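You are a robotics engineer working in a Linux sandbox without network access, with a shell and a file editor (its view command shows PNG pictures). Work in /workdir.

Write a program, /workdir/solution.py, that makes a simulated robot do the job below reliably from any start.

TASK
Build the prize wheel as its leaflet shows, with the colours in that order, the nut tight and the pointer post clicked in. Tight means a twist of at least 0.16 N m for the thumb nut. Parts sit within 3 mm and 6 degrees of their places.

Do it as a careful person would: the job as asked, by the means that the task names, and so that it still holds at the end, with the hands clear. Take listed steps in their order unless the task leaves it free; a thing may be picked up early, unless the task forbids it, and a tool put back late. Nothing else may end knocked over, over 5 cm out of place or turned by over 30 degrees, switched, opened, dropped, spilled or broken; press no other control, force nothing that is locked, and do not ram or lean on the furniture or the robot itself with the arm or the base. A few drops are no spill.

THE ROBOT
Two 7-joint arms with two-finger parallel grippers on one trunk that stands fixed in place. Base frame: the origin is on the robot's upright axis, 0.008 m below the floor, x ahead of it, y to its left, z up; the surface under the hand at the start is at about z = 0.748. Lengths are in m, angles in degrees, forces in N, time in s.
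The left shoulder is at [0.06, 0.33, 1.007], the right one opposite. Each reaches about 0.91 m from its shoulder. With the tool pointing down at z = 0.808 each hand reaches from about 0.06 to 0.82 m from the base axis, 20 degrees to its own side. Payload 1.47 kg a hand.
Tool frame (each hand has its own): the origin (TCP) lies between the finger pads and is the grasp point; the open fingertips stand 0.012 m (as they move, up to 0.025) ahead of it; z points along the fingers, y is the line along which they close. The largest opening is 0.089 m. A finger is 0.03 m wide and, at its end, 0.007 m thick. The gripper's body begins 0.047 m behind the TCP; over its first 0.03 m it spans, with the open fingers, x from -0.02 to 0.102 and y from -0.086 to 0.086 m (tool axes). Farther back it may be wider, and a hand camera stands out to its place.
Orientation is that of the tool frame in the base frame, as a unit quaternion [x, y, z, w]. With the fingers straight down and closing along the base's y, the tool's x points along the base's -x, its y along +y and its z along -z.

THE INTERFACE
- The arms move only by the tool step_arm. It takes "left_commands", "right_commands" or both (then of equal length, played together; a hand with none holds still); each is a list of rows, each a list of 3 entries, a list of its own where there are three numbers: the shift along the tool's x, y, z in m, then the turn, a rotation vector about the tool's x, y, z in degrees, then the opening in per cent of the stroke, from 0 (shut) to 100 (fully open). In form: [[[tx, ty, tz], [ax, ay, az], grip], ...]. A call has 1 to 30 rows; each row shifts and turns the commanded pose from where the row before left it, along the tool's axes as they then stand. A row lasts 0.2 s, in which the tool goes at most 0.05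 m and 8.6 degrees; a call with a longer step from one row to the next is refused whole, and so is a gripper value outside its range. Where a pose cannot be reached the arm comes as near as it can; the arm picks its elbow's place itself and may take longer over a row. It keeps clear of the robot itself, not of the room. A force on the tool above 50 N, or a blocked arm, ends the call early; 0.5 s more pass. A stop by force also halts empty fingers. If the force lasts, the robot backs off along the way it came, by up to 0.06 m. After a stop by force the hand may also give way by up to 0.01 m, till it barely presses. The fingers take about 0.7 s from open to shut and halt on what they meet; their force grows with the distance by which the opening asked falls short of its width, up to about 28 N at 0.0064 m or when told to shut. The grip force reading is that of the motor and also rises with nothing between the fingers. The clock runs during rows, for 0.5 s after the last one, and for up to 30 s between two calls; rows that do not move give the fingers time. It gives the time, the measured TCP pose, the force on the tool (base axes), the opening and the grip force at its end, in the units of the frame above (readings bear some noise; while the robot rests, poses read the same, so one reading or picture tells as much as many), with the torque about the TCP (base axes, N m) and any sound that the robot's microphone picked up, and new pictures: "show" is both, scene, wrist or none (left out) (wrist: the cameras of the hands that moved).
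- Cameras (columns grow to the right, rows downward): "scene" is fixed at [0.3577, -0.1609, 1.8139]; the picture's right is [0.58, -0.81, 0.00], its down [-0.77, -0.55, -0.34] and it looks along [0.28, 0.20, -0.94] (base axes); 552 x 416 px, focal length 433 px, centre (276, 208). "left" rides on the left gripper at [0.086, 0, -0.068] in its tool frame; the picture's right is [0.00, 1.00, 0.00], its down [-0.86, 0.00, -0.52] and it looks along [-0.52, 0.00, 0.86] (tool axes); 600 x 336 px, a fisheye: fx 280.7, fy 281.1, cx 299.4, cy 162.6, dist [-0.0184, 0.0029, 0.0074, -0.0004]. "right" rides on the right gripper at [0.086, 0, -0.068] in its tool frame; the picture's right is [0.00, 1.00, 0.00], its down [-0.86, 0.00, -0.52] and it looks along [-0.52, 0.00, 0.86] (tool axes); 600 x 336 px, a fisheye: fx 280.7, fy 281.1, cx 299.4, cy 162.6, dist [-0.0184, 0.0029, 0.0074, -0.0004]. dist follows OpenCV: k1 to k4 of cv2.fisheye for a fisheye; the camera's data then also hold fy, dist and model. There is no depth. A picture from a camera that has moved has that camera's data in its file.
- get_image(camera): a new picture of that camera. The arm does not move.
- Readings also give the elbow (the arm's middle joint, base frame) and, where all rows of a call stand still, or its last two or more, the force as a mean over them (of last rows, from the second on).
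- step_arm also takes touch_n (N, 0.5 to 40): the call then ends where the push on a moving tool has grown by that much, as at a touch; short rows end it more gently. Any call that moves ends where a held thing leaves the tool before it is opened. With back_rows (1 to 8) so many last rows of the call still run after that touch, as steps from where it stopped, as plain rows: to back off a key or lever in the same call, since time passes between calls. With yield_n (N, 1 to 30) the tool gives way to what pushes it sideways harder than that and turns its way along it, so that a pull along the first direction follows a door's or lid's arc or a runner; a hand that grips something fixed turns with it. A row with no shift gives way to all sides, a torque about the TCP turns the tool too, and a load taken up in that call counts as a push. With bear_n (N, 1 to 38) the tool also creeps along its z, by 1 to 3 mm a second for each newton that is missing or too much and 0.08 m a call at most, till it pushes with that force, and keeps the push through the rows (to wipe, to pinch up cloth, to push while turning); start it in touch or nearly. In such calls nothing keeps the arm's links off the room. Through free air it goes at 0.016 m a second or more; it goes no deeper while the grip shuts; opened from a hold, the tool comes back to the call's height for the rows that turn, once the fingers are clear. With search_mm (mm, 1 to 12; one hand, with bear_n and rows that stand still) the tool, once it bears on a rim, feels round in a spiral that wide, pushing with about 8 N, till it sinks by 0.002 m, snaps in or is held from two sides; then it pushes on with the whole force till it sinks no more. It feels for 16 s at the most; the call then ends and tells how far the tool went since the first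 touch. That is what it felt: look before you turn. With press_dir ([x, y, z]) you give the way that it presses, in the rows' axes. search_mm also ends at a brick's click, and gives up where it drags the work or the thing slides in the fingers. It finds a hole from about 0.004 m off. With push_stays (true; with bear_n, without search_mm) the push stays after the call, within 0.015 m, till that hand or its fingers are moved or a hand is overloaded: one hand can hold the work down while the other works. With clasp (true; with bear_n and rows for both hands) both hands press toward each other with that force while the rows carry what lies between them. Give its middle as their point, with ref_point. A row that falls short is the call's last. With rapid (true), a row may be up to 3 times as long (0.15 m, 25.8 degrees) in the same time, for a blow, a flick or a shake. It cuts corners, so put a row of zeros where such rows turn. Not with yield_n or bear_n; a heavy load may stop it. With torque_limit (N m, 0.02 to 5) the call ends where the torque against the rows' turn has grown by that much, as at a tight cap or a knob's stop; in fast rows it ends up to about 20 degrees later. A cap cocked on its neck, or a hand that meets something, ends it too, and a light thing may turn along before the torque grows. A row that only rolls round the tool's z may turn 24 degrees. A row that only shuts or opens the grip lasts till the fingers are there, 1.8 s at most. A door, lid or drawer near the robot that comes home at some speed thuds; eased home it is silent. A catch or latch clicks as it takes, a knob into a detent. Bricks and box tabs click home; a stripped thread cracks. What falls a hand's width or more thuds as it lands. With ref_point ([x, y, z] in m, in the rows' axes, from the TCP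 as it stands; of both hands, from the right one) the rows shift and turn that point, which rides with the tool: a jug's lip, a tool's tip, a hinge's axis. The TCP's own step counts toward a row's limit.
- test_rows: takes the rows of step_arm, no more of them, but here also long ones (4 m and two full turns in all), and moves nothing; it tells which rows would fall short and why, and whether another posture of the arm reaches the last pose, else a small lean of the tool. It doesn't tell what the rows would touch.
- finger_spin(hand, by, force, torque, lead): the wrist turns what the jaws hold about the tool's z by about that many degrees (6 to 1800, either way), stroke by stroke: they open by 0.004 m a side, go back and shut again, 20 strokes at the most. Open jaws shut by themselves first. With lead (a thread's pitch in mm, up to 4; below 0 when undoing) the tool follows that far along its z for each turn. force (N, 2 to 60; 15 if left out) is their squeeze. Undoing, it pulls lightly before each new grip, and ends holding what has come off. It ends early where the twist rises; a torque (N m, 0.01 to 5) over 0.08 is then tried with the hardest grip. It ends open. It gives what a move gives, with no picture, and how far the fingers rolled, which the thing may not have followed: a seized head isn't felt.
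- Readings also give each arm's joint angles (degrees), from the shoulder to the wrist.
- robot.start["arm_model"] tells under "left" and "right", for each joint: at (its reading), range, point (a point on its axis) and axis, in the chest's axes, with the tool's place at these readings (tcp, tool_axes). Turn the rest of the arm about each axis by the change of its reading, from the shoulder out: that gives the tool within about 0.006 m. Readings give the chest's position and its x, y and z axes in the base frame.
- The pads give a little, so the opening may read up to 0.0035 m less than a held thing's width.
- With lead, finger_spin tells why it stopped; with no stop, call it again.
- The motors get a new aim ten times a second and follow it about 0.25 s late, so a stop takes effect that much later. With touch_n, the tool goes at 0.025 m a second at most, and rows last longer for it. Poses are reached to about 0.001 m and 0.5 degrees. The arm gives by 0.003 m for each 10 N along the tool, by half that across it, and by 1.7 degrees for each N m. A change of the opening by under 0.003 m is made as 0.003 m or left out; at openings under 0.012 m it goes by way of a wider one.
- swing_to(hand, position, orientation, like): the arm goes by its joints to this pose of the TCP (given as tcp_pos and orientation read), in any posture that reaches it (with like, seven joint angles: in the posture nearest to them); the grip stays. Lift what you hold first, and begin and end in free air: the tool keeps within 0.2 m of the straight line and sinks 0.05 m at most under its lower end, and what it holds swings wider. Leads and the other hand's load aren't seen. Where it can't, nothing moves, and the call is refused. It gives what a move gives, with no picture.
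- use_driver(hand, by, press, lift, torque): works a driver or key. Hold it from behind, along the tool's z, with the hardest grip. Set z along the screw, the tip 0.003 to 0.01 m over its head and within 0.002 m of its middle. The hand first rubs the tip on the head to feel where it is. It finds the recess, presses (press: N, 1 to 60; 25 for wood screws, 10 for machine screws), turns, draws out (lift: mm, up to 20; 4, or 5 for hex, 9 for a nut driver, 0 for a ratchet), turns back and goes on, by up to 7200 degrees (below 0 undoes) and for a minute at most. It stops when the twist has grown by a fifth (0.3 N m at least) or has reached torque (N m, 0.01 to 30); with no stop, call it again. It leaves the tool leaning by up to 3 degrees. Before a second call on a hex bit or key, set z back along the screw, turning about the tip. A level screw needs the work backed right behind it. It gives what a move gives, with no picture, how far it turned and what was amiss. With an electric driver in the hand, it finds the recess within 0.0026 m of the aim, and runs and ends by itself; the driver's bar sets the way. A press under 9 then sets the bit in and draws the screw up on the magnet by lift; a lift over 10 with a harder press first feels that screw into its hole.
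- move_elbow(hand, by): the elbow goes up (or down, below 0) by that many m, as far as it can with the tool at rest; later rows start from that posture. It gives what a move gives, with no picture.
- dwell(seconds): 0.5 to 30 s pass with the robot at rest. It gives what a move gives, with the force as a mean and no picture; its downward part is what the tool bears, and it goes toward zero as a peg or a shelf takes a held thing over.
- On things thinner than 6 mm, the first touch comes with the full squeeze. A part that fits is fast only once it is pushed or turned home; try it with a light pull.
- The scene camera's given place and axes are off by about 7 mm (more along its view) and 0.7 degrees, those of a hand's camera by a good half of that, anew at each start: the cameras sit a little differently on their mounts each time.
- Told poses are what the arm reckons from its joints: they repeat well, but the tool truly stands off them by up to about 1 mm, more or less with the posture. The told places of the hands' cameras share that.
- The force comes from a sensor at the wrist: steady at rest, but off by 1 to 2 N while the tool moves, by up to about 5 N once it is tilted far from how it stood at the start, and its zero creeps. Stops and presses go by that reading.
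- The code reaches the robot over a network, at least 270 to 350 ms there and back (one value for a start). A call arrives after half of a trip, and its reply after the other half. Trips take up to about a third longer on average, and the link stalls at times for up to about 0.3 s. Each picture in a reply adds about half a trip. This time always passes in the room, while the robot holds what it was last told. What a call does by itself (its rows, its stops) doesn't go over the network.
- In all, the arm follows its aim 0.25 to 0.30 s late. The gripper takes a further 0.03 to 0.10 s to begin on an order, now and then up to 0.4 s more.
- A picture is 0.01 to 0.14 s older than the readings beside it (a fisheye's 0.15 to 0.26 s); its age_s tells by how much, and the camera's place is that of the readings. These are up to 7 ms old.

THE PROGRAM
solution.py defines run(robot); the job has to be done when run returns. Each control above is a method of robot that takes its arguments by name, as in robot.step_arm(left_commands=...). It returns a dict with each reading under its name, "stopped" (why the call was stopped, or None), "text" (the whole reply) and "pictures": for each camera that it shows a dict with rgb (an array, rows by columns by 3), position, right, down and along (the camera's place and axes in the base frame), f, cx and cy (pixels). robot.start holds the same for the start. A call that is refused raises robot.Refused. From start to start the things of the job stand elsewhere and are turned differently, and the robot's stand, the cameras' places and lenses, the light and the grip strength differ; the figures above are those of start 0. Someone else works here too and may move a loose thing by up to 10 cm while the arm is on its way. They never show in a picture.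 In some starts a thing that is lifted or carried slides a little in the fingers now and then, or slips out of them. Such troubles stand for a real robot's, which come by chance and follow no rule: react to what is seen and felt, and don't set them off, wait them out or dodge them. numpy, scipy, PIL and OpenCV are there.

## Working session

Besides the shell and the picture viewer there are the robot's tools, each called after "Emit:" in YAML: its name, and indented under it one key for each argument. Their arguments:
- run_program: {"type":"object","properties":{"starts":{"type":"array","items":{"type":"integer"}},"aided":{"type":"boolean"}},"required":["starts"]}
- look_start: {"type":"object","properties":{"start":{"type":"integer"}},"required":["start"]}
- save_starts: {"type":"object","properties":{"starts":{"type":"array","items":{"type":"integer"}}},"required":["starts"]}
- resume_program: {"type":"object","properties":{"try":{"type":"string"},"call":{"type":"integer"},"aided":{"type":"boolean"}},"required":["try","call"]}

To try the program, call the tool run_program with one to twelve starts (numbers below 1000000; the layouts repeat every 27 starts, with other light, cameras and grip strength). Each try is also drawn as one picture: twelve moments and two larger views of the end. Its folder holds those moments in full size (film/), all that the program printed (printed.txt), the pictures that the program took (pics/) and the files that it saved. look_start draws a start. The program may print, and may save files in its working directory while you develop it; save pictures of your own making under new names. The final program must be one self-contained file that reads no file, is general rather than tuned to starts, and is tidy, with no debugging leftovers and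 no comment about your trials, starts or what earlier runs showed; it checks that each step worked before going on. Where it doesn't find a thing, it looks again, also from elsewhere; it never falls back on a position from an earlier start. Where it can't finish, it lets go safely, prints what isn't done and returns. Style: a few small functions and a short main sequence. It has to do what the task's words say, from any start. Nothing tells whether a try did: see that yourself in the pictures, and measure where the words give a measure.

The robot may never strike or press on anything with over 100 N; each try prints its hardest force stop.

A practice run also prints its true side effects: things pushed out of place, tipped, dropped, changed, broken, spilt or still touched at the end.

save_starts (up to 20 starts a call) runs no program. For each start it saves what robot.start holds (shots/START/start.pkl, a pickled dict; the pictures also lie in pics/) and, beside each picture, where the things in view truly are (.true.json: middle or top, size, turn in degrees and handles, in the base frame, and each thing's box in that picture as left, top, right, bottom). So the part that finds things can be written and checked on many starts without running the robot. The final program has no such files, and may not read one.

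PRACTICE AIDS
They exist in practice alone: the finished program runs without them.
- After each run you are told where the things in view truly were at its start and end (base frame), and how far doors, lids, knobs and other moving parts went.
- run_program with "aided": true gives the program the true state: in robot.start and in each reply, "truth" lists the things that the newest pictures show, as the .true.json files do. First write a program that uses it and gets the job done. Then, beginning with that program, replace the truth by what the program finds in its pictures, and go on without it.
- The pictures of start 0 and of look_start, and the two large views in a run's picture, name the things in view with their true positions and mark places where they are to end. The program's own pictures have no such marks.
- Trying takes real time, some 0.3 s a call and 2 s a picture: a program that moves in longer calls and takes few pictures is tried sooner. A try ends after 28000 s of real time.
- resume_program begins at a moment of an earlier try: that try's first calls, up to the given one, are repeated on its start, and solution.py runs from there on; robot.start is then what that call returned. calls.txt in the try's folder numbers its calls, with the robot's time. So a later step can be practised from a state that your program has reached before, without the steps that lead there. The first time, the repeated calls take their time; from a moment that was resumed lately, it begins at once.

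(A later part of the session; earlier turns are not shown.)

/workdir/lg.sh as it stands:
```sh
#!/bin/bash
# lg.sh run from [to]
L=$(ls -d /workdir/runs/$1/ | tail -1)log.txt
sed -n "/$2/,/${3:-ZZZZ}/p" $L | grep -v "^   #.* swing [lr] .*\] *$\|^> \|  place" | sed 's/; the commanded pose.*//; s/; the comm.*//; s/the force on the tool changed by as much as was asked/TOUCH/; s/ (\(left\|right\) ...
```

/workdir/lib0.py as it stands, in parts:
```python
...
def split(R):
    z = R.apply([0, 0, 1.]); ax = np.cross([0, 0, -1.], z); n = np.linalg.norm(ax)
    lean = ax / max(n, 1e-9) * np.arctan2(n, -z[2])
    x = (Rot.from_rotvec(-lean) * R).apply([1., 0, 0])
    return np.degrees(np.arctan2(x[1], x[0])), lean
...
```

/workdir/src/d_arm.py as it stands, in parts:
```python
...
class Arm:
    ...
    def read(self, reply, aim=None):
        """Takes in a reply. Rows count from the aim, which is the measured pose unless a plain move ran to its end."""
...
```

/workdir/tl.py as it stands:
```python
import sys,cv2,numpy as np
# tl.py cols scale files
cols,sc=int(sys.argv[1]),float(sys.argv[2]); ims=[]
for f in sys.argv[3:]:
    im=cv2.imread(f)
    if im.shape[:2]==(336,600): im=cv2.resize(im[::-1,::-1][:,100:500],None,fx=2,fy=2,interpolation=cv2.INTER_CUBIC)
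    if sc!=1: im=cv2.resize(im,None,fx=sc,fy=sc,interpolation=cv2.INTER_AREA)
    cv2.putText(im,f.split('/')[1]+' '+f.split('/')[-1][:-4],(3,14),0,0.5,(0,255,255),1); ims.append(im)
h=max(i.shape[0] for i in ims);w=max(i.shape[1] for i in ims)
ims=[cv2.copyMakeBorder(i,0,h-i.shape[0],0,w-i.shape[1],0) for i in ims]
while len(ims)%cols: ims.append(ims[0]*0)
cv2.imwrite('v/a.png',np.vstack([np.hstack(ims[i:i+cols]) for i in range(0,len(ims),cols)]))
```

```bash
cd /workdir && for s in 3 6 8; do echo == $s; W=170 ./lg.sh 019_start$s "> assemble disc" "< fetch disc"; done; echo == 7;  grep -B12 -A12 "TROUBLE pick" runs/019_start7/log.txt | grep -v "swing\|^>\|place" | cut -c1-170
```

```text
== 3
< best_grasp disc 2.2 (right, -30, 0) cpu 0.2
# 96 246.9 r 2 show: wrist [ 539.2 -214.9 906.7] F [0.0, -0.4, 0.0] Tz 0.0 w 81.6 
 fit disc 1 0.57 [ 1. -0.1 0. ] [ 0. 0. 13.9] at [ 538.7 -215. 735.4] 55.9 err [-1.3 1. 0.4] -0.1 tilt 0 
< locate disc True
# 97 249.6 r 7 [ 539. -214.7 807.1] F [0.0, 0.3, -0.7] Tz 0.0 w 45.6 
# 98 252.2 r 9 touch_n: 5 [ 538.7 -214.6 771.9] F [-0.2, -0.1, -0.4] Tz 0.01 w 45.6 
# 99 253.7 r 1 [ 538.6 -214.6 771.9] F [-0.1, 0.1, -0.2] Tz 0.01 w 0.0 
! TROUBLE pick disc the fingers missed the disc
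# 100 255.0 r 1 [ 538.6 -214.6 771.9] F [-0.1, 0.0, -0.5] Tz 0.01 w 11.9 
# 101 256.8 r 5 [ 538.8 -214.5 831.3] F [0.2, 0.3, -0.6] Tz 0.0 w 11.9 
< best_grasp disc 0.5 (right, -30, 0) cpu 0.2
# 103 260.2 r 2 show: wrist [ 538.6 -215. 907. ] F [-0.4, 0.6, -0.4] Tz 0.01 w 81.6 
 fit disc 1 0.6 [0. 0.3 0. ] [ 0. 0. 13.5] at [ 459.6 -173.7 735.4] 55.5 err [-1.4 0.3 0.4] -0.5 tilt 0 
< locate disc False
< best_grasp disc 0.9 (right, -30, 0) cpu 0.3
# 105 263.7 r 2 show: wrist [ 459.5 -173.6 906.9] F [-0.2, -0.3, -0.5] Tz 0.01 w 81.9 
 fit disc 1 0.58 [ 1.2 -0.1 0. ] [ 0. 0. 13.6] at [ 459.6 -173.9 735.4] 55.6 err [-1.4 0.1 0.4] -0.4 tilt 0 
< locate disc True
# 106 266.4 r 7 [ 459.5 -174.2 806.3] F [-0.1, -0.4, -0.5] Tz 0.01 w 45.9 
# 107 269.1 r 9 touch_n: 5 [ 459.8 -173.6 771.2] F [0.0, 0.0, -0.3] Tz 0.01 w 45.9 
# 108 270.6 r 1 [ 459.5 -173.7 771.3] F [-0.4, 0.1, -0.2] Tz 0.06 w 30.9 
# 109 272.2 r 4 [ 460.1 -173.8 789.5] F [-0.4, 0.1, -2.8] Tz 0.0 w 30.9 
< fetch disc foot 0.9 (right, -30, 0) cpu 1.2
== 6
< best_grasp disc 1.9 (right, -30, 0) cpu 0.2
# 98 254.6 r 2 show: wrist [ 593.2 -309. 901.6] F [-0.5, -0.2, 0.0] Tz 0.02 w 82.0 
 fit disc 1 0.51 [ 0.9 -1.4 0. ] [ 0. 0. -11.8] at [ 593.7 -310.7 731.1] 30.2 err [-0.3 -0.7 0.1] 1.2 tilt 0 
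< locate disc True
# 99 257.2 r 7 [ 593.6 -310.8 802. ] F [-0.6, -0.1, 0.3] Tz 0.01 w 46.0 
# 100 259.9 r 9 touch_n: 5 [ 593.7 -311.3 766.5] F [-0.5, -0.1, 0.0] Tz 0.01 w 46.0 
# 101 261.3 r 1 [ 593.8 -311.3 766.7] F [-0.7, -0.3, 0.0] Tz 0.01 w 0.0 
! TROUBLE pick disc the fingers missed the disc
# 102 262.6 r 1 [ 593.8 -311.3 766.7] F [-0.6, -0.4, 0.1] Tz 0.01 w 12.0 
# 103 264.4 r 5 [ 593.1 -311.2 826.6] F [-0.6, 0.0, -0.4] Tz 0.01 w 12.0 
< best_grasp disc 0.4 (right, -30, 0) cpu 0.2
# 105 268.1 r 2 show: wrist [ 593.6 -311. 902.1] F [-0.3, 0.1, -0.2] Tz 0.01 w 82.0 
 fit disc 1 0.56 [ 0.4 -0.4 0. ] [ 0. 0. -12.7] at [ 569.3 -259.7 731.1] 29.3 err [-1.7 0.3 0.1] 0.3 tilt 0 
< locate disc False
< best_grasp disc 0.8 (right, -30, 0) cpu 0.2
# 107 272.7 r 2 show: wrist [ 569.3 -259.2 902.2] F [-0.2, 0.0, -0.4] Tz 0.01 w 82.0 
 fit disc 1 0.52 [ 0.7 -0.3 0. ] [ 0. 0. -12.7] at [ 569.1 -258.4 731.1] 29.3 err [-1.9 1.6 0.1] 0.3 tilt 0 
< locate disc True
# 108 275.4 r 7 [ 568.7 -258.3 801.6] F [-0.5, -0.1, 0.3] Tz 0.01 w 46.0 
# 109 278.1 r 9 touch_n: 5 [ 569.5 -258.6 767.2] F [-0.3, -0.2, 0.2] Tz 0.01 w 46.0 
# 110 279.9 r 1 [ 569.2 -257.5 767.1] F [-1.0, 0.3, -0.1] Tz 0.08 w 30.8 
# 111 281.5 r 4 [ 568.9 -257.9 784.8] F [-0.7, -0.3, -2.6] Tz 0.01 w 30.8 
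< fetch disc foot 0.8 (right, -30, 0) cpu 1.0
== 8
< best_grasp disc 1.6 (right, -30, 0) cpu 0.2
# 87 233.1 r 2 show: wrist [ 455.6 -343.4 915.1] F [0.6, 0.3, 0.0] Tz 0.0 w 82.1 
 fit disc 1 0.55 [ 0.1 -0.2 0. ] [ 0. 0. -5.] at [ 454.9 -344.6 744.2] 37.0 err [-0.1 -0.6 0.2] -0.0 tilt 0 
< locate disc True
# 88 235.9 r 7 [ 454.6 -344.2 815. ] F [0.1, -0.1, 0.3] Tz 0.01 w 45.9 
# 89 238.6 r 9 touch_n: 5 [ 455. -344. 780.1] F [0.1, -0.4, 0.4] Tz 0.0 w 45.9 
# 90 240.0 r 1 [ 455. -344. 780.4] F [0.0, -0.4, 0.4] Tz 0.01 w 0.0 
! TROUBLE pick disc the fingers missed the disc
# 91 241.3 r 1 [ 455. -344. 780.4] F [0.1, -0.4, 0.4] Tz 0.01 w 11.9 
# 92 243.2 r 5 [ 454.9 -344.4 839.9] F [-0.2, -0.5, -0.4] Tz 0.0 w 11.9 
< best_grasp disc 0.3 (right, -30, 0) cpu 0.2
# 94 246.7 r 2 show: wrist [ 454.7 -344.4 915.3] F [0.3, -0.1, -0.1] Tz 0.0 w 81.5 
 fit disc 1 0.58 [0. 1.2 0. ] [ 0. 0. -5.2] at [ 389.2 -278.6 744.2] 36.8 err [ 0.2 -0.6 0.2] -0.2 tilt 0 
< locate disc False
< best_grasp disc 0.7 (right, -30, 0) cpu 0.3
# 96 250.1 r 2 show: wrist [ 389.4 -278.4 914.7] F [-0.2, 0.3, -0.3] Tz 0.0 w 81.5 
 fit disc 1 0.55 [1.1 0.4 0. ] [ 0. 0. -5.2] at [ 388.7 -278.5 744.2] 36.8 err [-0.3 -0.5 0.2] -0.2 tilt 0 
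< locate disc True
# 97 252.8 r 7 [ 388.3 -278.7 814.7] F [0.0, -0.4, -0.2] Tz 0.01 w 45.6 
# 98 255.6 r 9 touch_n: 5 [ 388.9 -278.7 780. ] F [0.3, -0.5, 0.0] Tz 0.01 w 45.6 
# 99 257.1 r 1 [ 388.6 -278.8 780.1] F [-0.7, -0.3, 0.6] Tz 0.09 w 30.8 
# 100 258.8 r 4 [ 388.2 -278.5 798.1] F [-0.5, -0.6, -2.6] Tz 0.01 w 30.8 
< fetch disc foot 0.7 (right, -30, 0) cpu 1.1
== 7
   # 146 354.8 step_ l 2 {'show': 'wrist'} [539.  332.1 851.1] F [0.4, -0.3, -0.5] Tz -0.01 w 62.5  
  fit yellow wedge 1 0.64 [ 0.8 -2.   0. ] [0.  0.  2.2] at [540.  329.  733.8] 26.2 err [ 1.3 -2.1 -0.2] -0.8 tilt 0 
< locate yellow wedge True
   # 147 357.1 step_ l 4  [540.4 329.5 799.3] F [0.6, 0.0, -0.3] Tz -0.02 w 26.5  
   # 148 359.7 step_ l 9 {'touch_n': 5} [539.9 329.6 766.6] F [0.5, -0.1, -0.3] Tz 0.0 w 26.5  
   # 149 360.9 step_ l 1  [539.9 329.6 766.4] F [0.7, -0.1, -0.1] Tz 0.0 w 0.0  
! TROUBLE pick yellow wedge the fingers missed the yellow wedge
   # 150 362.2 step_ l 1  [539.9 329.6 766.4] F [0.4, -0.2, -0.3] Tz -0.01 w 12.0  
   # 151 364.0 step_ l 5  [539.7 329.9 826.5] F [0.5, -0.1, -0.5] Tz -0.02 w 12.0  
< best_grasp yellow wedge 11.2 ('left', 90, 0) cpu 0.1
   # 153 367.0 step_ l 2 {'show': 'wrist'} [539.8 329.7 851.5] F [0.5, -0.3, -0.4] Tz -0.02 w 62.0  
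  fit yellow wedge 1 0.63 [-3.4  0.5  0. ] [ 0.   0.  -0.2] at [453.9 344.8 733.8] 29.8 err [-2.  -1.6 -0.2] -0.2 tilt 0 
< locate yellow wedge False
```

```bash
cd /workdir && W=170 ./lg.sh 019_start3 "< fetch disc" "< sits .* red wedge"; grep -h "< sits" runs/019_start3/log.txt
```

```text
< fetch disc foot 0.9 (right, -30, 0) cpu 1.2
# 114 279.6 r 2 show: wrist [638.4 35.8 863.3] F [-0.3, -0.1, -3.1] Tz 0.0 w 29.9 
 free disc 0.59 [1.2 0.3 1.3] [ 0. -0.1 -4.3] hold [-0. 0.3 35.9]
 fit disc 1 0.48 [0.1 1.1 0. ] [-0. -0. -4.7] at [638.2 36.7 827.4] 39.8 err [-1.8 0.7 0.4] -0.2 tilt 0 
# 115 281.4 r 3 [638.7 35.2 846.7] F [-0.4, 0.4, -2.5] Tz 0.01 w 29.9 
# 116 284.3 r 26 touch_n: 3 [638.7 35.1 829.3] F [-0.8, 0.1, -2.6] Tz 0.01 w 29.9 [row 11: TOUCH
# 117 292.0 r 10 bear_n: 4, search_mm: 3 [638.3 35.7 797.7] F [-0.1, 0.1, -1.7] Tz 0.0 w 29.9 [went: [-0.0008, 0.0008, -0.0318], row 10: it sank and bears again, or is he
# 118 293.2 r 1 [638.4 35.8 797.9] F [-0.5, 0.2, -0.3] Tz 0.01 w 41.5 
# 119 294.9 r 4 [638.5 36.3 827.6] F [-0.8, -0.1, -0.5] Tz 0.01 w 41.5 
# 120 296.4 r 3 [638.3 36.2 881.9] F [-0.3, 0.0, -0.7] Tz -0.01 w 88.7 
# 121 297.6 r 2 show: wrist [638.5 36.1 882.1] F [-0.4, -0.1, -0.5] Tz 0.0 w 88.7 
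 fit disc 1 0.52 [-0.5 0.6 0. ] [ 0. 0. -0.3] at [637.7 36.4 761.4] -1.0 err [-1.3 0.4 0.4] 0.0 tilt 0 
 fit disc 1 0.52 [ 0. -0. 0.] [0. 0. 0.] at [637.7 36.4 761.4] -1.0 err [-1.3 0.4 0.4] 0.0 tilt 0 
< sits right disc foot True
< best_grasp red wedge 21.2 (left, -15, 10) cpu 0.1
# 128 312.0 l 2 show: wrist [662.8 174.2 855.9] F [-0.5, 0.0, -0.4] Tz 0.02 w 61.9 
 fit red wedge 1 0.63 [-2.3 0.5 0. ] [0. 0. 2.7] at [664.4 172.5 735.4] -3.3 err [-2.4 0. 0.4] -0.3 tilt 0 
< locate red wedge True
# 129 314.3 l 4 [665. 172.2 802.9] F [-0.4, -0.1, 0.0] Tz 0.01 w 25.8 
# 130 316.8 l 8 touch_n: 5 [665.1 172.6 771.5] F [-0.3, -0.1, -0.4] Tz 0.02 w 25.8 
# 131 318.0 l 1 [664.9 172.6 771.2] F [-0.4, -0.2, -0.4] Tz 0.02 w 11.9 
# 132 319.7 l 4 [664.7 172.6 789. ] F [-0.4, 0.0, -0.6] Tz 0.01 w 11.9 
< fetch red wedge disc 21.2 (left, -15, 10) cpu 0.7
# 137 326.4 l 2 show: wrist [727.3 35. 830.4] F [-0.5, 0.0, -0.6] Tz 0.02 w 11.6 
 free red wedge 0.66 [ 1.8 -0.6 -1.6] [-0. -2.1 -6.1] hold [-6.4 -0.1 35.2]
 fit red wedge 1 0.52 [ 3.2 -0.1 0. ] [-0. -0. -6.] at [729.8 33.8 794.6] -7.1 err [ 0.2 -0.2 5.6] -1.1 tilt 2 
 fit disc 1 0.53 [-1.8 -5.8 0. ] [0. 0. 4.3] at [635.8 30.7 761.4] 3.3 err [-1.2 -0.3 0.4] -16.7 tilt 0 
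# 138 328.3 l 3 [722.4 36.4 812.6] F [-0.4, -0.2, -0.6] Tz 0.01 w 11.6 
# 139 330.2 l 9 touch_n: 2 [722.6 36.4 809.5] F [-0.3, -0.1, 0.2] Tz 0.01 w 11.6 [row 5: TOUCH
# 140 331.4 l 1 [722.7 36.5 809.6] F [-0.3, -0.3, -0.3] Tz 0.01 w 23.5 
# 141 333.1 l 4 [722.9 36.7 839.9] F [-0.1, -0.1, -0.4] Tz 0.01 w 23.5 
# 142 334.6 l 3 [717.6 36.9 893.9] F [-0.2, 0.0, -0.3] Tz 0.01 w 88.4 
# 143 335.8 l 2 show: wrist [718.5 37. 894.3] F [-0.4, -0.1, -0.2] Tz 0.02 w 88.4 
 fit disc 1 0.56 [-0.1 0.9 0. ] [ 0. 0. 16.9] at [635.6 31.6 761.4] 20.3 err [-1.4 0.6 0.4] 0.3 tilt 0 
 fit red wedge 1 0.44 [ 1.4 -2.9 0. ] [ 0. 0. -0.2] at [726.5 33. 766.4] 3.1 err [ 1.8 -4. 0.4] -0.9 tilt 7 
< sits left red wedge disc False
< sits left bearing foot True
< sits right disc foot True
< sits left red wedge disc False
< sits left yellow wedge disc True
< sits left blue wedge disc True
< sits left green wedge disc True
< sits left red wedge disc True
< sits left yellow wedge disc True
< sits left blue wedge disc True
< sits right green wedge disc False
< sits right cover disc True
< sits left nut disc True
< sits right post foot True
< sits right pointer post True
```

View /workdir/runs/019_start3/film.png

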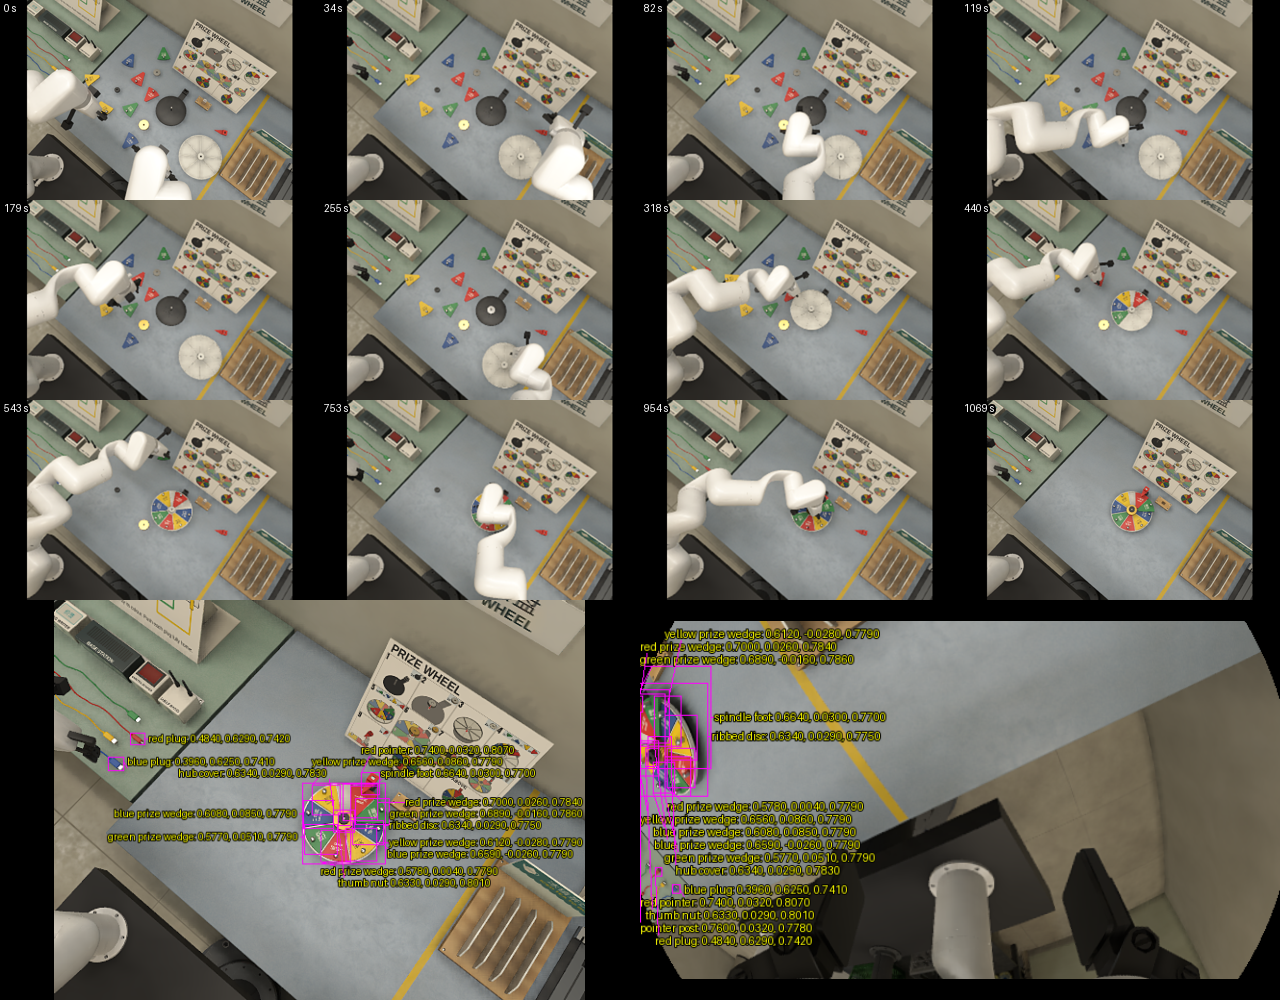

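```bash
cd /workdir && grep -E "# 1(2[2-8]|3[2-7]) " runs/019_start3/log.txt | cut -c1-200; ls runs/019_start3/ | head -30; python tl.py 3 0.6 runs/019_start3/fit_121.jpg runs/019_start3/fit_128.jpg runs/019_start3/fit_137.jpg
```

```text
   # 122 301.0 swing r   [ 546.2 -142.1  943.4] F [-0.7, 0.7, -0.3] Tz 0.0 w 88.7 [ 22  10  -1 107   0  61  18] 
   # 123 302.6 swing r   [ 452.8 -321.4 1004.9] F [-0.4, 0.0, -0.2] Tz 0.01 w 88.7 [  1 -16   0 127   0  68  14] 
   # 124 304.3 swing r   [ 360.3 -499.4 1066. ] F [-0.1, 0.1, -0.2] Tz 0.0 w 88.7 [-29 -26   0 125   0  80   0] 
   # 125 306.6 swing l   [460.2 392.2 995.4] F [-0.3, -0.1, -0.4] Tz 0.01 w 88.7 [ -9 -16   0 129   0  63   5] 
   # 126 308.0 swing l   [560.9 283.2 925.3] F [-0.3, -0.4, -0.1] Tz 0.01 w 88.7 [ -1   4   7 120  -1  48   4] 
   # 127 309.5 swing l   [662.4 174.4 856.3] F [-0.2, -0.1, -0.2] Tz 0.01 w 88.7 [13 29  0 99  0 42 -4] 
   # 128 312.0 step_ l 2 {'show': 'wrist'} [662.8 174.2 855.9] F [-0.5, 0.0, -0.4] Tz 0.02 w 61.9  
   # 132 319.7 step_ l 4  [664.7 172.6 789. ] F [-0.4, 0.0, -0.6] Tz 0.01 w 11.9  
   # 133 320.8 swing l   [663.9 172.4 810.6] F [-0.3, -1.0, -8.6] Tz 0.0 w 12.2 [14 33  0 99  0 36 -3] 
   # 134 322.4 swing l   [696.3 102.2 835.2] F [-0.2, 0.0, -0.4] Tz 0.01 w 11.6 [19 40  0 83 -1 45  3] 
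   # 135 323.9 swing l   [727.5  35.2 842.2] F [-0.2, -0.1, -0.4] Tz 0.01 w 11.6 [24 53  0 59 -2 56  9] 
   # 136 325.1 swing l   [727.4  34.9 830.5] F [-0.4, 0.0, -0.8] Tz 0.01 w 11.6 [24 54  0 59 -1 55  9] 
   # 137 326.4 step_ l 2 {'show': 'wrist'} [727.3  35.  830.4] F [-0.5, 0.0, -0.6] Tz 0.02 w 11.6  
calls.txt
film
film.png
fit_074.jpg
fit_082.jpg
fit_089.jpg
fit_096.jpg
fit_103.jpg
fit_105.jpg
fit_114.jpg
fit_121.jpg
fit_128.jpg
fit_137.jpg
fit_143.jpg
fit_146.jpg
fit_157.jpg
fit_163.jpg
fit_166.jpg
fit_175.jpg
fit_181.jpg
fit_183.jpg
fit_192.jpg
fit_198.jpg
fit_201.jpg
fit_210.jpg
fit_216.jpg
fit_220.jpg
fit_231.jpg
fit_237.jpg
fit_241.jpg
```

View /workdir/v/a.png

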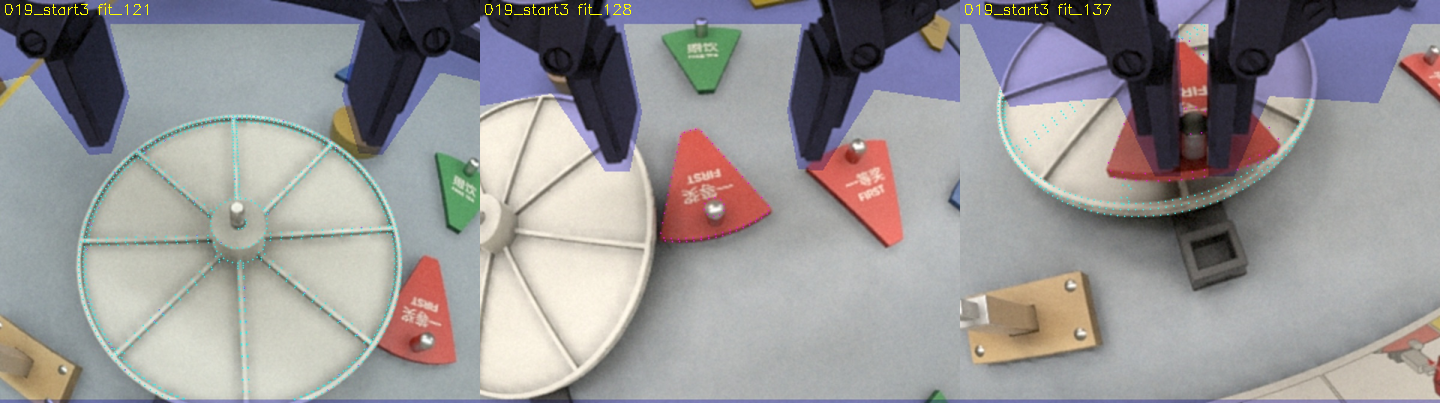

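```bash
cd /workdir && cat > holds.py <<'E'
import re,sys,glob,numpy as np
for d in sorted(glob.glob(f'runs/{sys.argv[1]}*')):
    L=open(d+'/log.txt').read().split('\n'); n=0
    for i,l in enumerate(L):
        m=re.match(r'   # (\d+)',l)
        if m: n=m[1]
        if l.startswith('  free'):
            f=L[i+1]; v=[np.array(x.split(),float) for x in re.findall(r'\[([^\]]*)\]',f)]
            t=re.search(r'tilt (\S+)',f)
            if len(v)<4: continue
            if abs(v[0]).max()>2.5 or abs(v[1]).max()>3 or abs(v[3][2])>2 or float(t[1])>1 : print(d[5:],n,re.sub(r' +',' ',re.sub(r'hold.*','',l)+'|'+re.sub(r'at \[.*?\] \S+','',f[f.index(' 1 '):])))
E
python holds.py 019; W=150 ./lg.sh 019_start7 "> assemble pointer" | grep -v "^# .* [lr] [0-9]* \[" | head -60; grep -B9 "< sits.*False" runs/019_start7/log.txt | cut -c1-150
```

```text
019_start0 333  free post 0.68 [ 0.1 -0.7 1.3] [ 0. -0.3 -3. ] | 1 0.65 [-1.1 -0.8 -0. ] [ 0. -0. -4.7] err [-1.2 0.9 -0.2] -4.5 tilt 1 
019_start3 114  free disc 0.59 [1.2 0.3 1.3] [ 0. -0.1 -4.3] | 1 0.48 [0.1 1.1 0. ] [-0. -0. -4.7] err [-1.8 0.7 0.4] -0.2 tilt 0 
019_start3 137  free red wedge 0.66 [ 1.8 -0.6 -1.6] [-0. -2.1 -6.1] | 1 0.52 [ 3.2 -0.1 0. ] [-0. -0. -6.] err [ 0.2 -0.2 5.6] -1.1 tilt 2 
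019_start3 251  free blue wedge 0.62 [0.8 0.2 1.6] [-0. -1.4 4.4] | 1 0.59 [0.6 0.2 0. ] [-0. -0. 4.5] err [-1.6 0.3 1.7] -0.0 tilt 2 
019_start3 290  free green wedge 0.65 [2.5 0.9 0.2] [0. 4.3 4. ] | 1 0.55 [0.5 0.6 0. ] [-0. 0. 4.1] err [-0.9 -0.5 2.7] -0.3 tilt 2 
019_start3 415  free pointer 0.62 [0.7 1.4 2.6] [-0. -1.7 0.6] | 1 0.59 [0.6 1.3 0. ] [-0. -0. 0.6] err [-0.4 1.1 2.4] 0.2 tilt 2 
019_start5 218  free yellow wedge 0.61 [2.2 0.1 2.6] [ 0. -1.3 3.9] | 1 0.44 [0.9 0.3 0. ] [-0. -0. 3.5] err [-0.4 0.1 0.8] -0.5 tilt 1 
019_start5 259  free green wedge 0.69 [ 1.3 -0.3 0.9] [-0. 3.6 -1.7] | 1 0.5 [0.4 0.2 0. ] [-0. 0. -3.3] err [-0.8 -0.3 6.4] -2.1 tilt 4 
019_start6 154  free yellow wedge 0.83 [0.7 0.1 1.9] [-0. -0. 3.2] | 1 0.65 [ 0.1 0.3 -0. ] [-0. -0. 3.2] err [-0.7 -0. 0.4] 0.1 tilt 1 
019_start6 312  free green wedge 0.74 [ 0.6 -0.4 1.9] [ 0. 2.4 -0.9] | 1 0.66 [-0.2 0.3 0. ] [-0. -0. -1.6] err [-0.4 -1. 4.1] -1.1 tilt 2 
019_start6 382  free post 0.86 [ 1.2 -0.3 0.6] [ 0. -0.1 0.8] | 1 0.84 [ 0.8 -0.3 -0. ] [0. 0. 1.] err [ 0.4 -0.6 2.7] 1.0 tilt 0 
019_start7 85  free bearing 0.63 [ 0.1 -0.1 -2.1] [-0. 2.1 -0. ] | 1 0.56 [ 1.2 -0.1 -0. ] [ 0. 0. -0.] err [ 0.1 -0.1 3. ] -0.0 tilt 3 
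019_start7 183  free blue wedge 0.63 [-0.4 -0.2 2. ] [ 0. 0.3 -3.2] | 1 0.48 [-1.4 -0.4 0. ] [-0. -0. -3.1] err [-0.1 -0.9 1.1] 0.2 tilt 1 
019_start7 371  free pointer 0.52 [ 5.7 -0.2 -2.2] [ 0. -2.7 -0.7] | 1 0.47 [-2.6 0.6 -0. ] [-0. 0. -1.4] err [-0.7 8.6 0. ] -0.3 tilt 1 
019_start8 179  free green wedge 0.65 [ 2. -0.1 0. ] [0. 5.9 1.8] | 1 0.52 [0.4 0. 0. ] [-0. -0. 2.6] err [-0. -0.9 3.1] -0.1 tilt 2 
< best_grasp pointer 81.5 (right, -66, 50) cpu 0.1
< best_grasp pointer 78.9 (right, -66, 50) cpu 0.1
# 360 902.1 r 2 show: wrist [ 880.2 -223.6 844. ] F [0.1, 0.0, -0.1] Tz -0.01 w 72.0 
 fit pointer 1 0.77 [0.6 0.8 0. ] [ 0. 0. -4.1] at [ 905.5 -232.8 733.8] 49.9 err [-1.5 -0.2 -0.2] -0.1 tilt 0 
< locate pointer True
# 362 906.5 r 6 touch_n: 5 [ 896.5 -230.1 767.8] F [0.0, -0.1, 0.0] Tz 0.01 w 36.0 
< fetch pointer post 81.5 (right, -66, 50) cpu 0.6
# 371 919.5 r 2 show: wrist [408.9 -3.1 866.7] F [-0.5, 0.7, 1.7] Tz 0.06 w 22.0 
 free pointer 0.52 [ 5.7 -0.2 -2.2] [ 0. -2.7 -0.7] hold [-19.6 -0.1 29. ]
 fit pointer 1 0.47 [-2.6 0.6 -0. ] [-0. 0. -1.4] at [409. -10.1 833. ] 1.7 err [-0.7 8.6 0. ] -0.3 tilt 1 
 fit post 1 0 [ 0. -0. 0.] [0. 0. 0.] at [409.2 -12.7 741.8] -176.8 err [-0.8 -0.7 -0.2] 0.2 tilt 0 
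# 373 923.0 r 11 touch_n: 3 [409. -5.6 844.5] F [-0.3, 1.1, 2.3] Tz 0.04 w 22.0 [row 5: TOUCH
# 374 940.6 r 10 bear_n: 4, search_mm: 3 [411.9 -4.6 844.5] F [-0.3, 2.7, 5.7] Tz 0.01 w 22.0 [went: [0.0028, 0.0008, 0.0]]
# 375 942.0 r 8 touch_n: 3 [411.8 -4.6 844.5] F [-0.7, 1.4, 3.4] Tz 0.06 w 22.0 [row 3: TOUCH
# 376 959.4 r 10 bear_n: 4, search_mm: 3 [413.9 -4.3 844.4] F [0.2, 1.8, 6.2] Tz 0.06 w 22.0 [went: [0.0028, 0.0009, 0.0]]
# 377 960.7 r 8 touch_n: 3 [413.9 -4.3 844.4] F [-0.6, 1.1, 3.6] Tz 0.05 w 22.0 [row 2: TOUCH
# 378 978.1 r 10 bear_n: 4, search_mm: 3 [414. -7.4 844.4] F [-0.2, 1.1, 8.2] Tz 0.05 w 22.0 [went: [0.0001, -0.0031, 0.0]]
# 379 979.5 r 8 touch_n: 3 [413.9 -7.4 844.4] F [-0.5, 1.2, 3.0] Tz 0.07 w 22.0 [row 2: TOUCH
# 380 997.1 r 10 bear_n: 4, search_mm: 3 [414.7 -10.2 844.4] F [-0.6, -1.2, 9.1] Tz 0.04 w 22.0 [went: [0.0007, -0.0031, 0.0]]
# 385 1004.8 r 8 touch_n: 3 [380.1 77.1 767.4] F [-0.2, 0.8, 3.1] Tz 0.04 w 22.0 [row 8: TOUCH
< best_grasp pointer 2.9 (right, 0, 0) cpu 0.1
# 389 1012.4 r 2 show: wrist [380.4 70.6 846. ] F [0.2, -0.1, -0.3] Tz 0.0 w 74.0 
 fit pointer 1 0.76 [2. 0. 0.] [ 0. 0. -2.3] at [380.9 60.9 733.8] 3.7 err [ 0.1 0.3 -0.2] -0.3 tilt 0 
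< locate pointer True
# 391 1017.0 r 7 touch_n: 5 [381.1 60.8 761.1] F [0.5, -0.1, -0.1] Tz 0.01 w 38.0 
< fetch pointer post 2.9 (right, 0, 0) cpu 0.4
# 397 1025.0 r 2 show: wrist [409.7 -12.7 860.4] F [0.2, -0.1, -0.1] Tz 0.01 w 24.0 
 free pointer 0.68 [2.3 0.2 3.3] [-0. -3.8 0. ] hold [-0.3 -0. 27.4]
 fit pointer 1 0.51 [ 1.1 0.3 -0. ] [-0. -0. 0.] at [410.5 -12.4 833. ] 3.3 err [ 0.7 -0.3 0. ] 0.3 tilt 0 
 fit post 1 0.36 [0.5 0.7 0. ] [ 0. 0. -0.] at [408.7 -13.4 741.8] -176.9 err [-1.3 -1.4 -0.2] 0.1 tilt 0 
# 399 1028.6 r 10 touch_n: 3 [408.9 -13.2 835.5] F [3.2, 1.4, -2.0] Tz 0.03 w 24.0 [row 6: TOUCH
# 400 1048.7 r 10 bear_n: 4, search_mm: 3 [410.2 -13.3 825.5] F [-2.1, -1.1, 6.4] Tz 0.02 w 24.0 [went: [0.001, -0.0001, 0.0]]
# 404 1054.8 r 2 show: wrist [409.8 -13.5 907.4] F [0.5, 0.1, -0.5] Tz 0.0 w 88.7 
 fit post 1 0 [0. 0. 0.] [ 0. 0. -0.] at [408.7 -13.4 741.8] -176.9 err [-1.3 -0.4 -0.2] 0.1 tilt 0 
 fit pointer 1 0.66 [0.6 0.6 0. ] [ 0. 0. -0.4] at [409.3 -12.7 797.8] 2.7 err [-0.4 0.3 -0.2] -0.3 tilt 0 
< sits right pointer post True
> lay_in left
   # 222 493.6 step_ l 8 {'touch_n': 2} [626.1   1.5 797.8] F [0.4, -0.2, 0.2] Tz -0.01 w 12.0  ["stopped in row 8 (left hand): the force on the tool 
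> sits left red wedge disc
   # 223 494.9 step_ l 1  [626.    1.5 797.8] F [0.4, -0.2, 0.2] Tz -0.01 w 23.5  
   # 224 496.6 step_ l 4  [626.    1.9 827.8] F [0.4, -0.1, -0.1] Tz -0.02 w 23.5  
   # 225 498.1 step_ l 3  [625.5   1.4 881.9] F [0.6, -0.1, -0.1] Tz -0.01 w 88.5  
   # 226 499.3 step_ l 2 {'show': 'wrist'} [625.6   1.4 881.9] F [0.5, -0.2, 0.2] Tz -0.01 w 88.5  
  fit disc 5 0.53 [-1.8  0.1  0. ] [0.  0.  0.8] at [537.2  -4.  759.8] -174.9 err [ 0.2  1.  -0.2] 1.1 tilt 0 
  fit red wedge 1 0.55 [ 2.4 -1.4  0. ] [ 0.   0.  -1.3] at [627.    1.5 764.8] 3.0 err [ 1.2  0.5 -0.2] -1.0 tilt 0 
< sits left red wedge disc False
--
> lay_in left
   # 243 532.3 step_ l 9 {'touch_n': 2} [592.9  66.7 802.8] F [0.4, -0.1, 0.7] Tz -0.02 w 12.0  ["stopped in row 7 (left hand): the force on the tool 
> sits left yellow wedge disc
   # 244 533.5 step_ l 1  [592.9  66.7 802.8] F [0.5, -0.2, 0.2] Tz -0.02 w 23.5  
   # 245 535.2 step_ l 4  [593.   66.5 832.2] F [0.6, -0.3, -0.2] Tz -0.02 w 23.5  
   # 246 536.7 step_ l 3  [592.7  66.7 888.1] F [0.5, 0.0, -0.3] Tz -0.01 w 88.5  
   # 247 538.0 step_ l 2 {'show': 'wrist'} [592.7  66.7 887.7] F [0.6, -0.2, -0.2] Tz -0.01 w 88.5  
  fit disc 6 0.53 [-2.  1.  0.] [0.  0.  0.1] at [536.6  -4.2 759.8] -174.8 err [-0.4  0.8 -0.2] 1.2 tilt 0 
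  fit yellow wedge 1 0.46 [0.  1.2 0. ] [0.  0.  1.2] at [590.8  66.  764.8] 51.3 err [-1.9  0.3  0.8] -0.7 tilt 4 
< sits left yellow wedge disc False
```

```bash
cd /workdir && cat > lay.py <<'E'
import re,sys,glob,numpy as np
np.set_printoptions(suppress=True,precision=1,linewidth=200)
def P(f):
    v=[np.array(x.split(),float) for x in re.findall(r'\[([^\]]*)\]',f)]
    m=re.search(r'at \[.*?\] (\S+) err \[.*?\] (\S+) tilt (\S+)',f)
    return (v[2],float(m[1]),v[3],float(m[2]),float(m[3])) if m else None
R=[]
for d in sorted(glob.glob(f'runs/{sys.argv[1]}*')):
    L=open(d+'/log.txt').read().split('\n')
    for i,l in enumerate(L):
        if l.startswith('> lay_in'):
            B=L[i-8:i][::-1]
            w=P([x for x in B if re.match(r'  fit \w+ wedge',x)][0]); c=P([x for x in B if x.startswith('  fit disc')][0])
            z=lambda x: float(re.search(r'\[ *\S+ +\S+ +(\S+?) *\] F',x)[1])
            zl=z([x for x in B if 'show' in x][0]); 
            j=next(k for k in range(i,len(L)) if L[k].startswith(('> sits','! ')))
            k=next(k for k in range(j,len(L)) if L[k].startswith(('< sits','! ')))
            a=P(L[k-1])
            if not(w and c and a): continue
            ang=np.radians(w[1]); rad=np.array([np.cos(ang),np.sin(ang)]); tan=np.array([-rad[1],rad[0]])
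            e=c[2][:2]+tan*np.radians(c[3])*89-w[2][:2]
            R.append([e@rad,e@tan,c[3]-w[3],w[2][2],w[4],z(L[j-1])-zl+w[0][2]-c[0][2]-5,a[4]])
            if R[-1][5]>1.5 or a[4]>0 or 'False' in L[k]: print(d[5:],re.search(r'# (\d+)',L[i+1])[1],np.array(R[-1]),L[k][-5:])
R=np.array(R); print(len(R),'rad tan yaw droop tilt ztouch endtilt');print(R.mean(0));print(R.std(0));print(R.min(0));print(R.max(0))
E
python lay.py 019
```

```text
019_start0 162 [ 0.1 -1.5  0.   0.5  0.   2.7  0. ]  True
019_start0 200 [-0.8  1.3  0.8  0.1  0.   2.   0. ]  True
019_start0 238 [ 2.   0.7  0.6 -0.2  0.   3.3  0. ]  True
019_start1 242 [0.  2.2 0.7 0.9 0.  3.5 0. ]  True
019_start3 139 [ -1.4 -26.2 -15.6   5.6   2.    7.3   7. ] False
019_start3 159 [ 0.2 -1.3 -0.2  0.4  0.   2.6  0. ]  True
019_start3 177 [ 1.5 -1.   1.   0.6  0.   3.4  0. ]  True
019_start3 194 [ 0.2 -0.8 -0.7 -0.2  0.   2.3  0. ]  True
019_start3 253 [0.  2.1 0.7 1.7 2.  2.5 0. ]  True
019_start3 292 [-0.3  1.6  0.4  2.7  2.   9.9 10. ] False
019_start4 157 [-1.6  0.4  0.3  0.9  0.   3.   0. ]  True
019_start4 173 [ 0.4 -0.3  0.6  0.7  0.   3.3  0. ]  True
019_start4 190 [-0.3  0.2 -0.3  0.9  0.   2.3  0. ]  True
019_start4 228 [-0.4  0.9  0.6  1.   0.   3.3  0. ]  True
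019_start5 168 [ 1.2 -3.  -0.2 -0.2  0.   3.3  0. ]  True
019_start5 220 [-1.3 -1.5  0.1  0.8  1.   2.7  0. ]  True
019_start5 241 [ 0.6  0.  -0.1 -0.2  0.   3.5  0. ]  True
019_start5 261 [-0.5  0.1  1.8  6.4  4.   8.3  0. ]  True
019_start6 156 [-1.6  0.9  0.7  0.4  1.   2.3  0. ]  True
019_start6 174 [ 0.9 -0.2  0.2  0.1  0.   3.1  0. ]  True
019_start6 210 [0.7 1.4 0.1 0.1 0.  3.2 0. ]  True
019_start6 269 [1.1 3.3 0.9 0.5 0.  4.6 0. ]  True
019_start6 314 [-0.1 -0.1  1.6  4.1  2.   3.2  0. ]  True
019_start7 138 [1.1 2.5 0.8 0.4 0.  3.2 0. ]  True
019_start7 167 [-1.8 -1.3 -0.5  0.3  0.   3.1  0. ]  True
019_start7 222 [-0.6  0.4  0.5  0.9  0.   0.2  0. ] False
019_start7 243 [0.1 4.3 1.2 0.7 0.  5.  4. ] False
019_start7 260 [0.1 2.9 0.8 0.5 0.  4.9 0. ]  True
019_start8 147 [-1.9 -1.7 -0.2  0.9  0.   4.5  0. ]  True
019_start8 199 [ 0.7  0.6 -0.5 -0.2  0.   2.3  0. ]  True
64 rad tan yaw droop tilt ztouch endtilt
[ 0.2 -0.1 -0.1  0.8  0.3  1.7  0.3]
[0.9 3.5 2.1 1.2 0.7 2.3 1.6]
[ -1.9 -26.2 -15.6  -0.4   0.   -0.8   0. ]
[ 2.2  4.3  2.   6.4  4.   9.9 10. ]
```

```bash
cd /workdir && python tl.py 2 1 runs/019_start7/fit_241.jpg runs/019_start6/fit_267.jpg runs/019_start5/fit_166.jpg runs/019_start7/fit_247.jpg
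```

```text
(no output)
```

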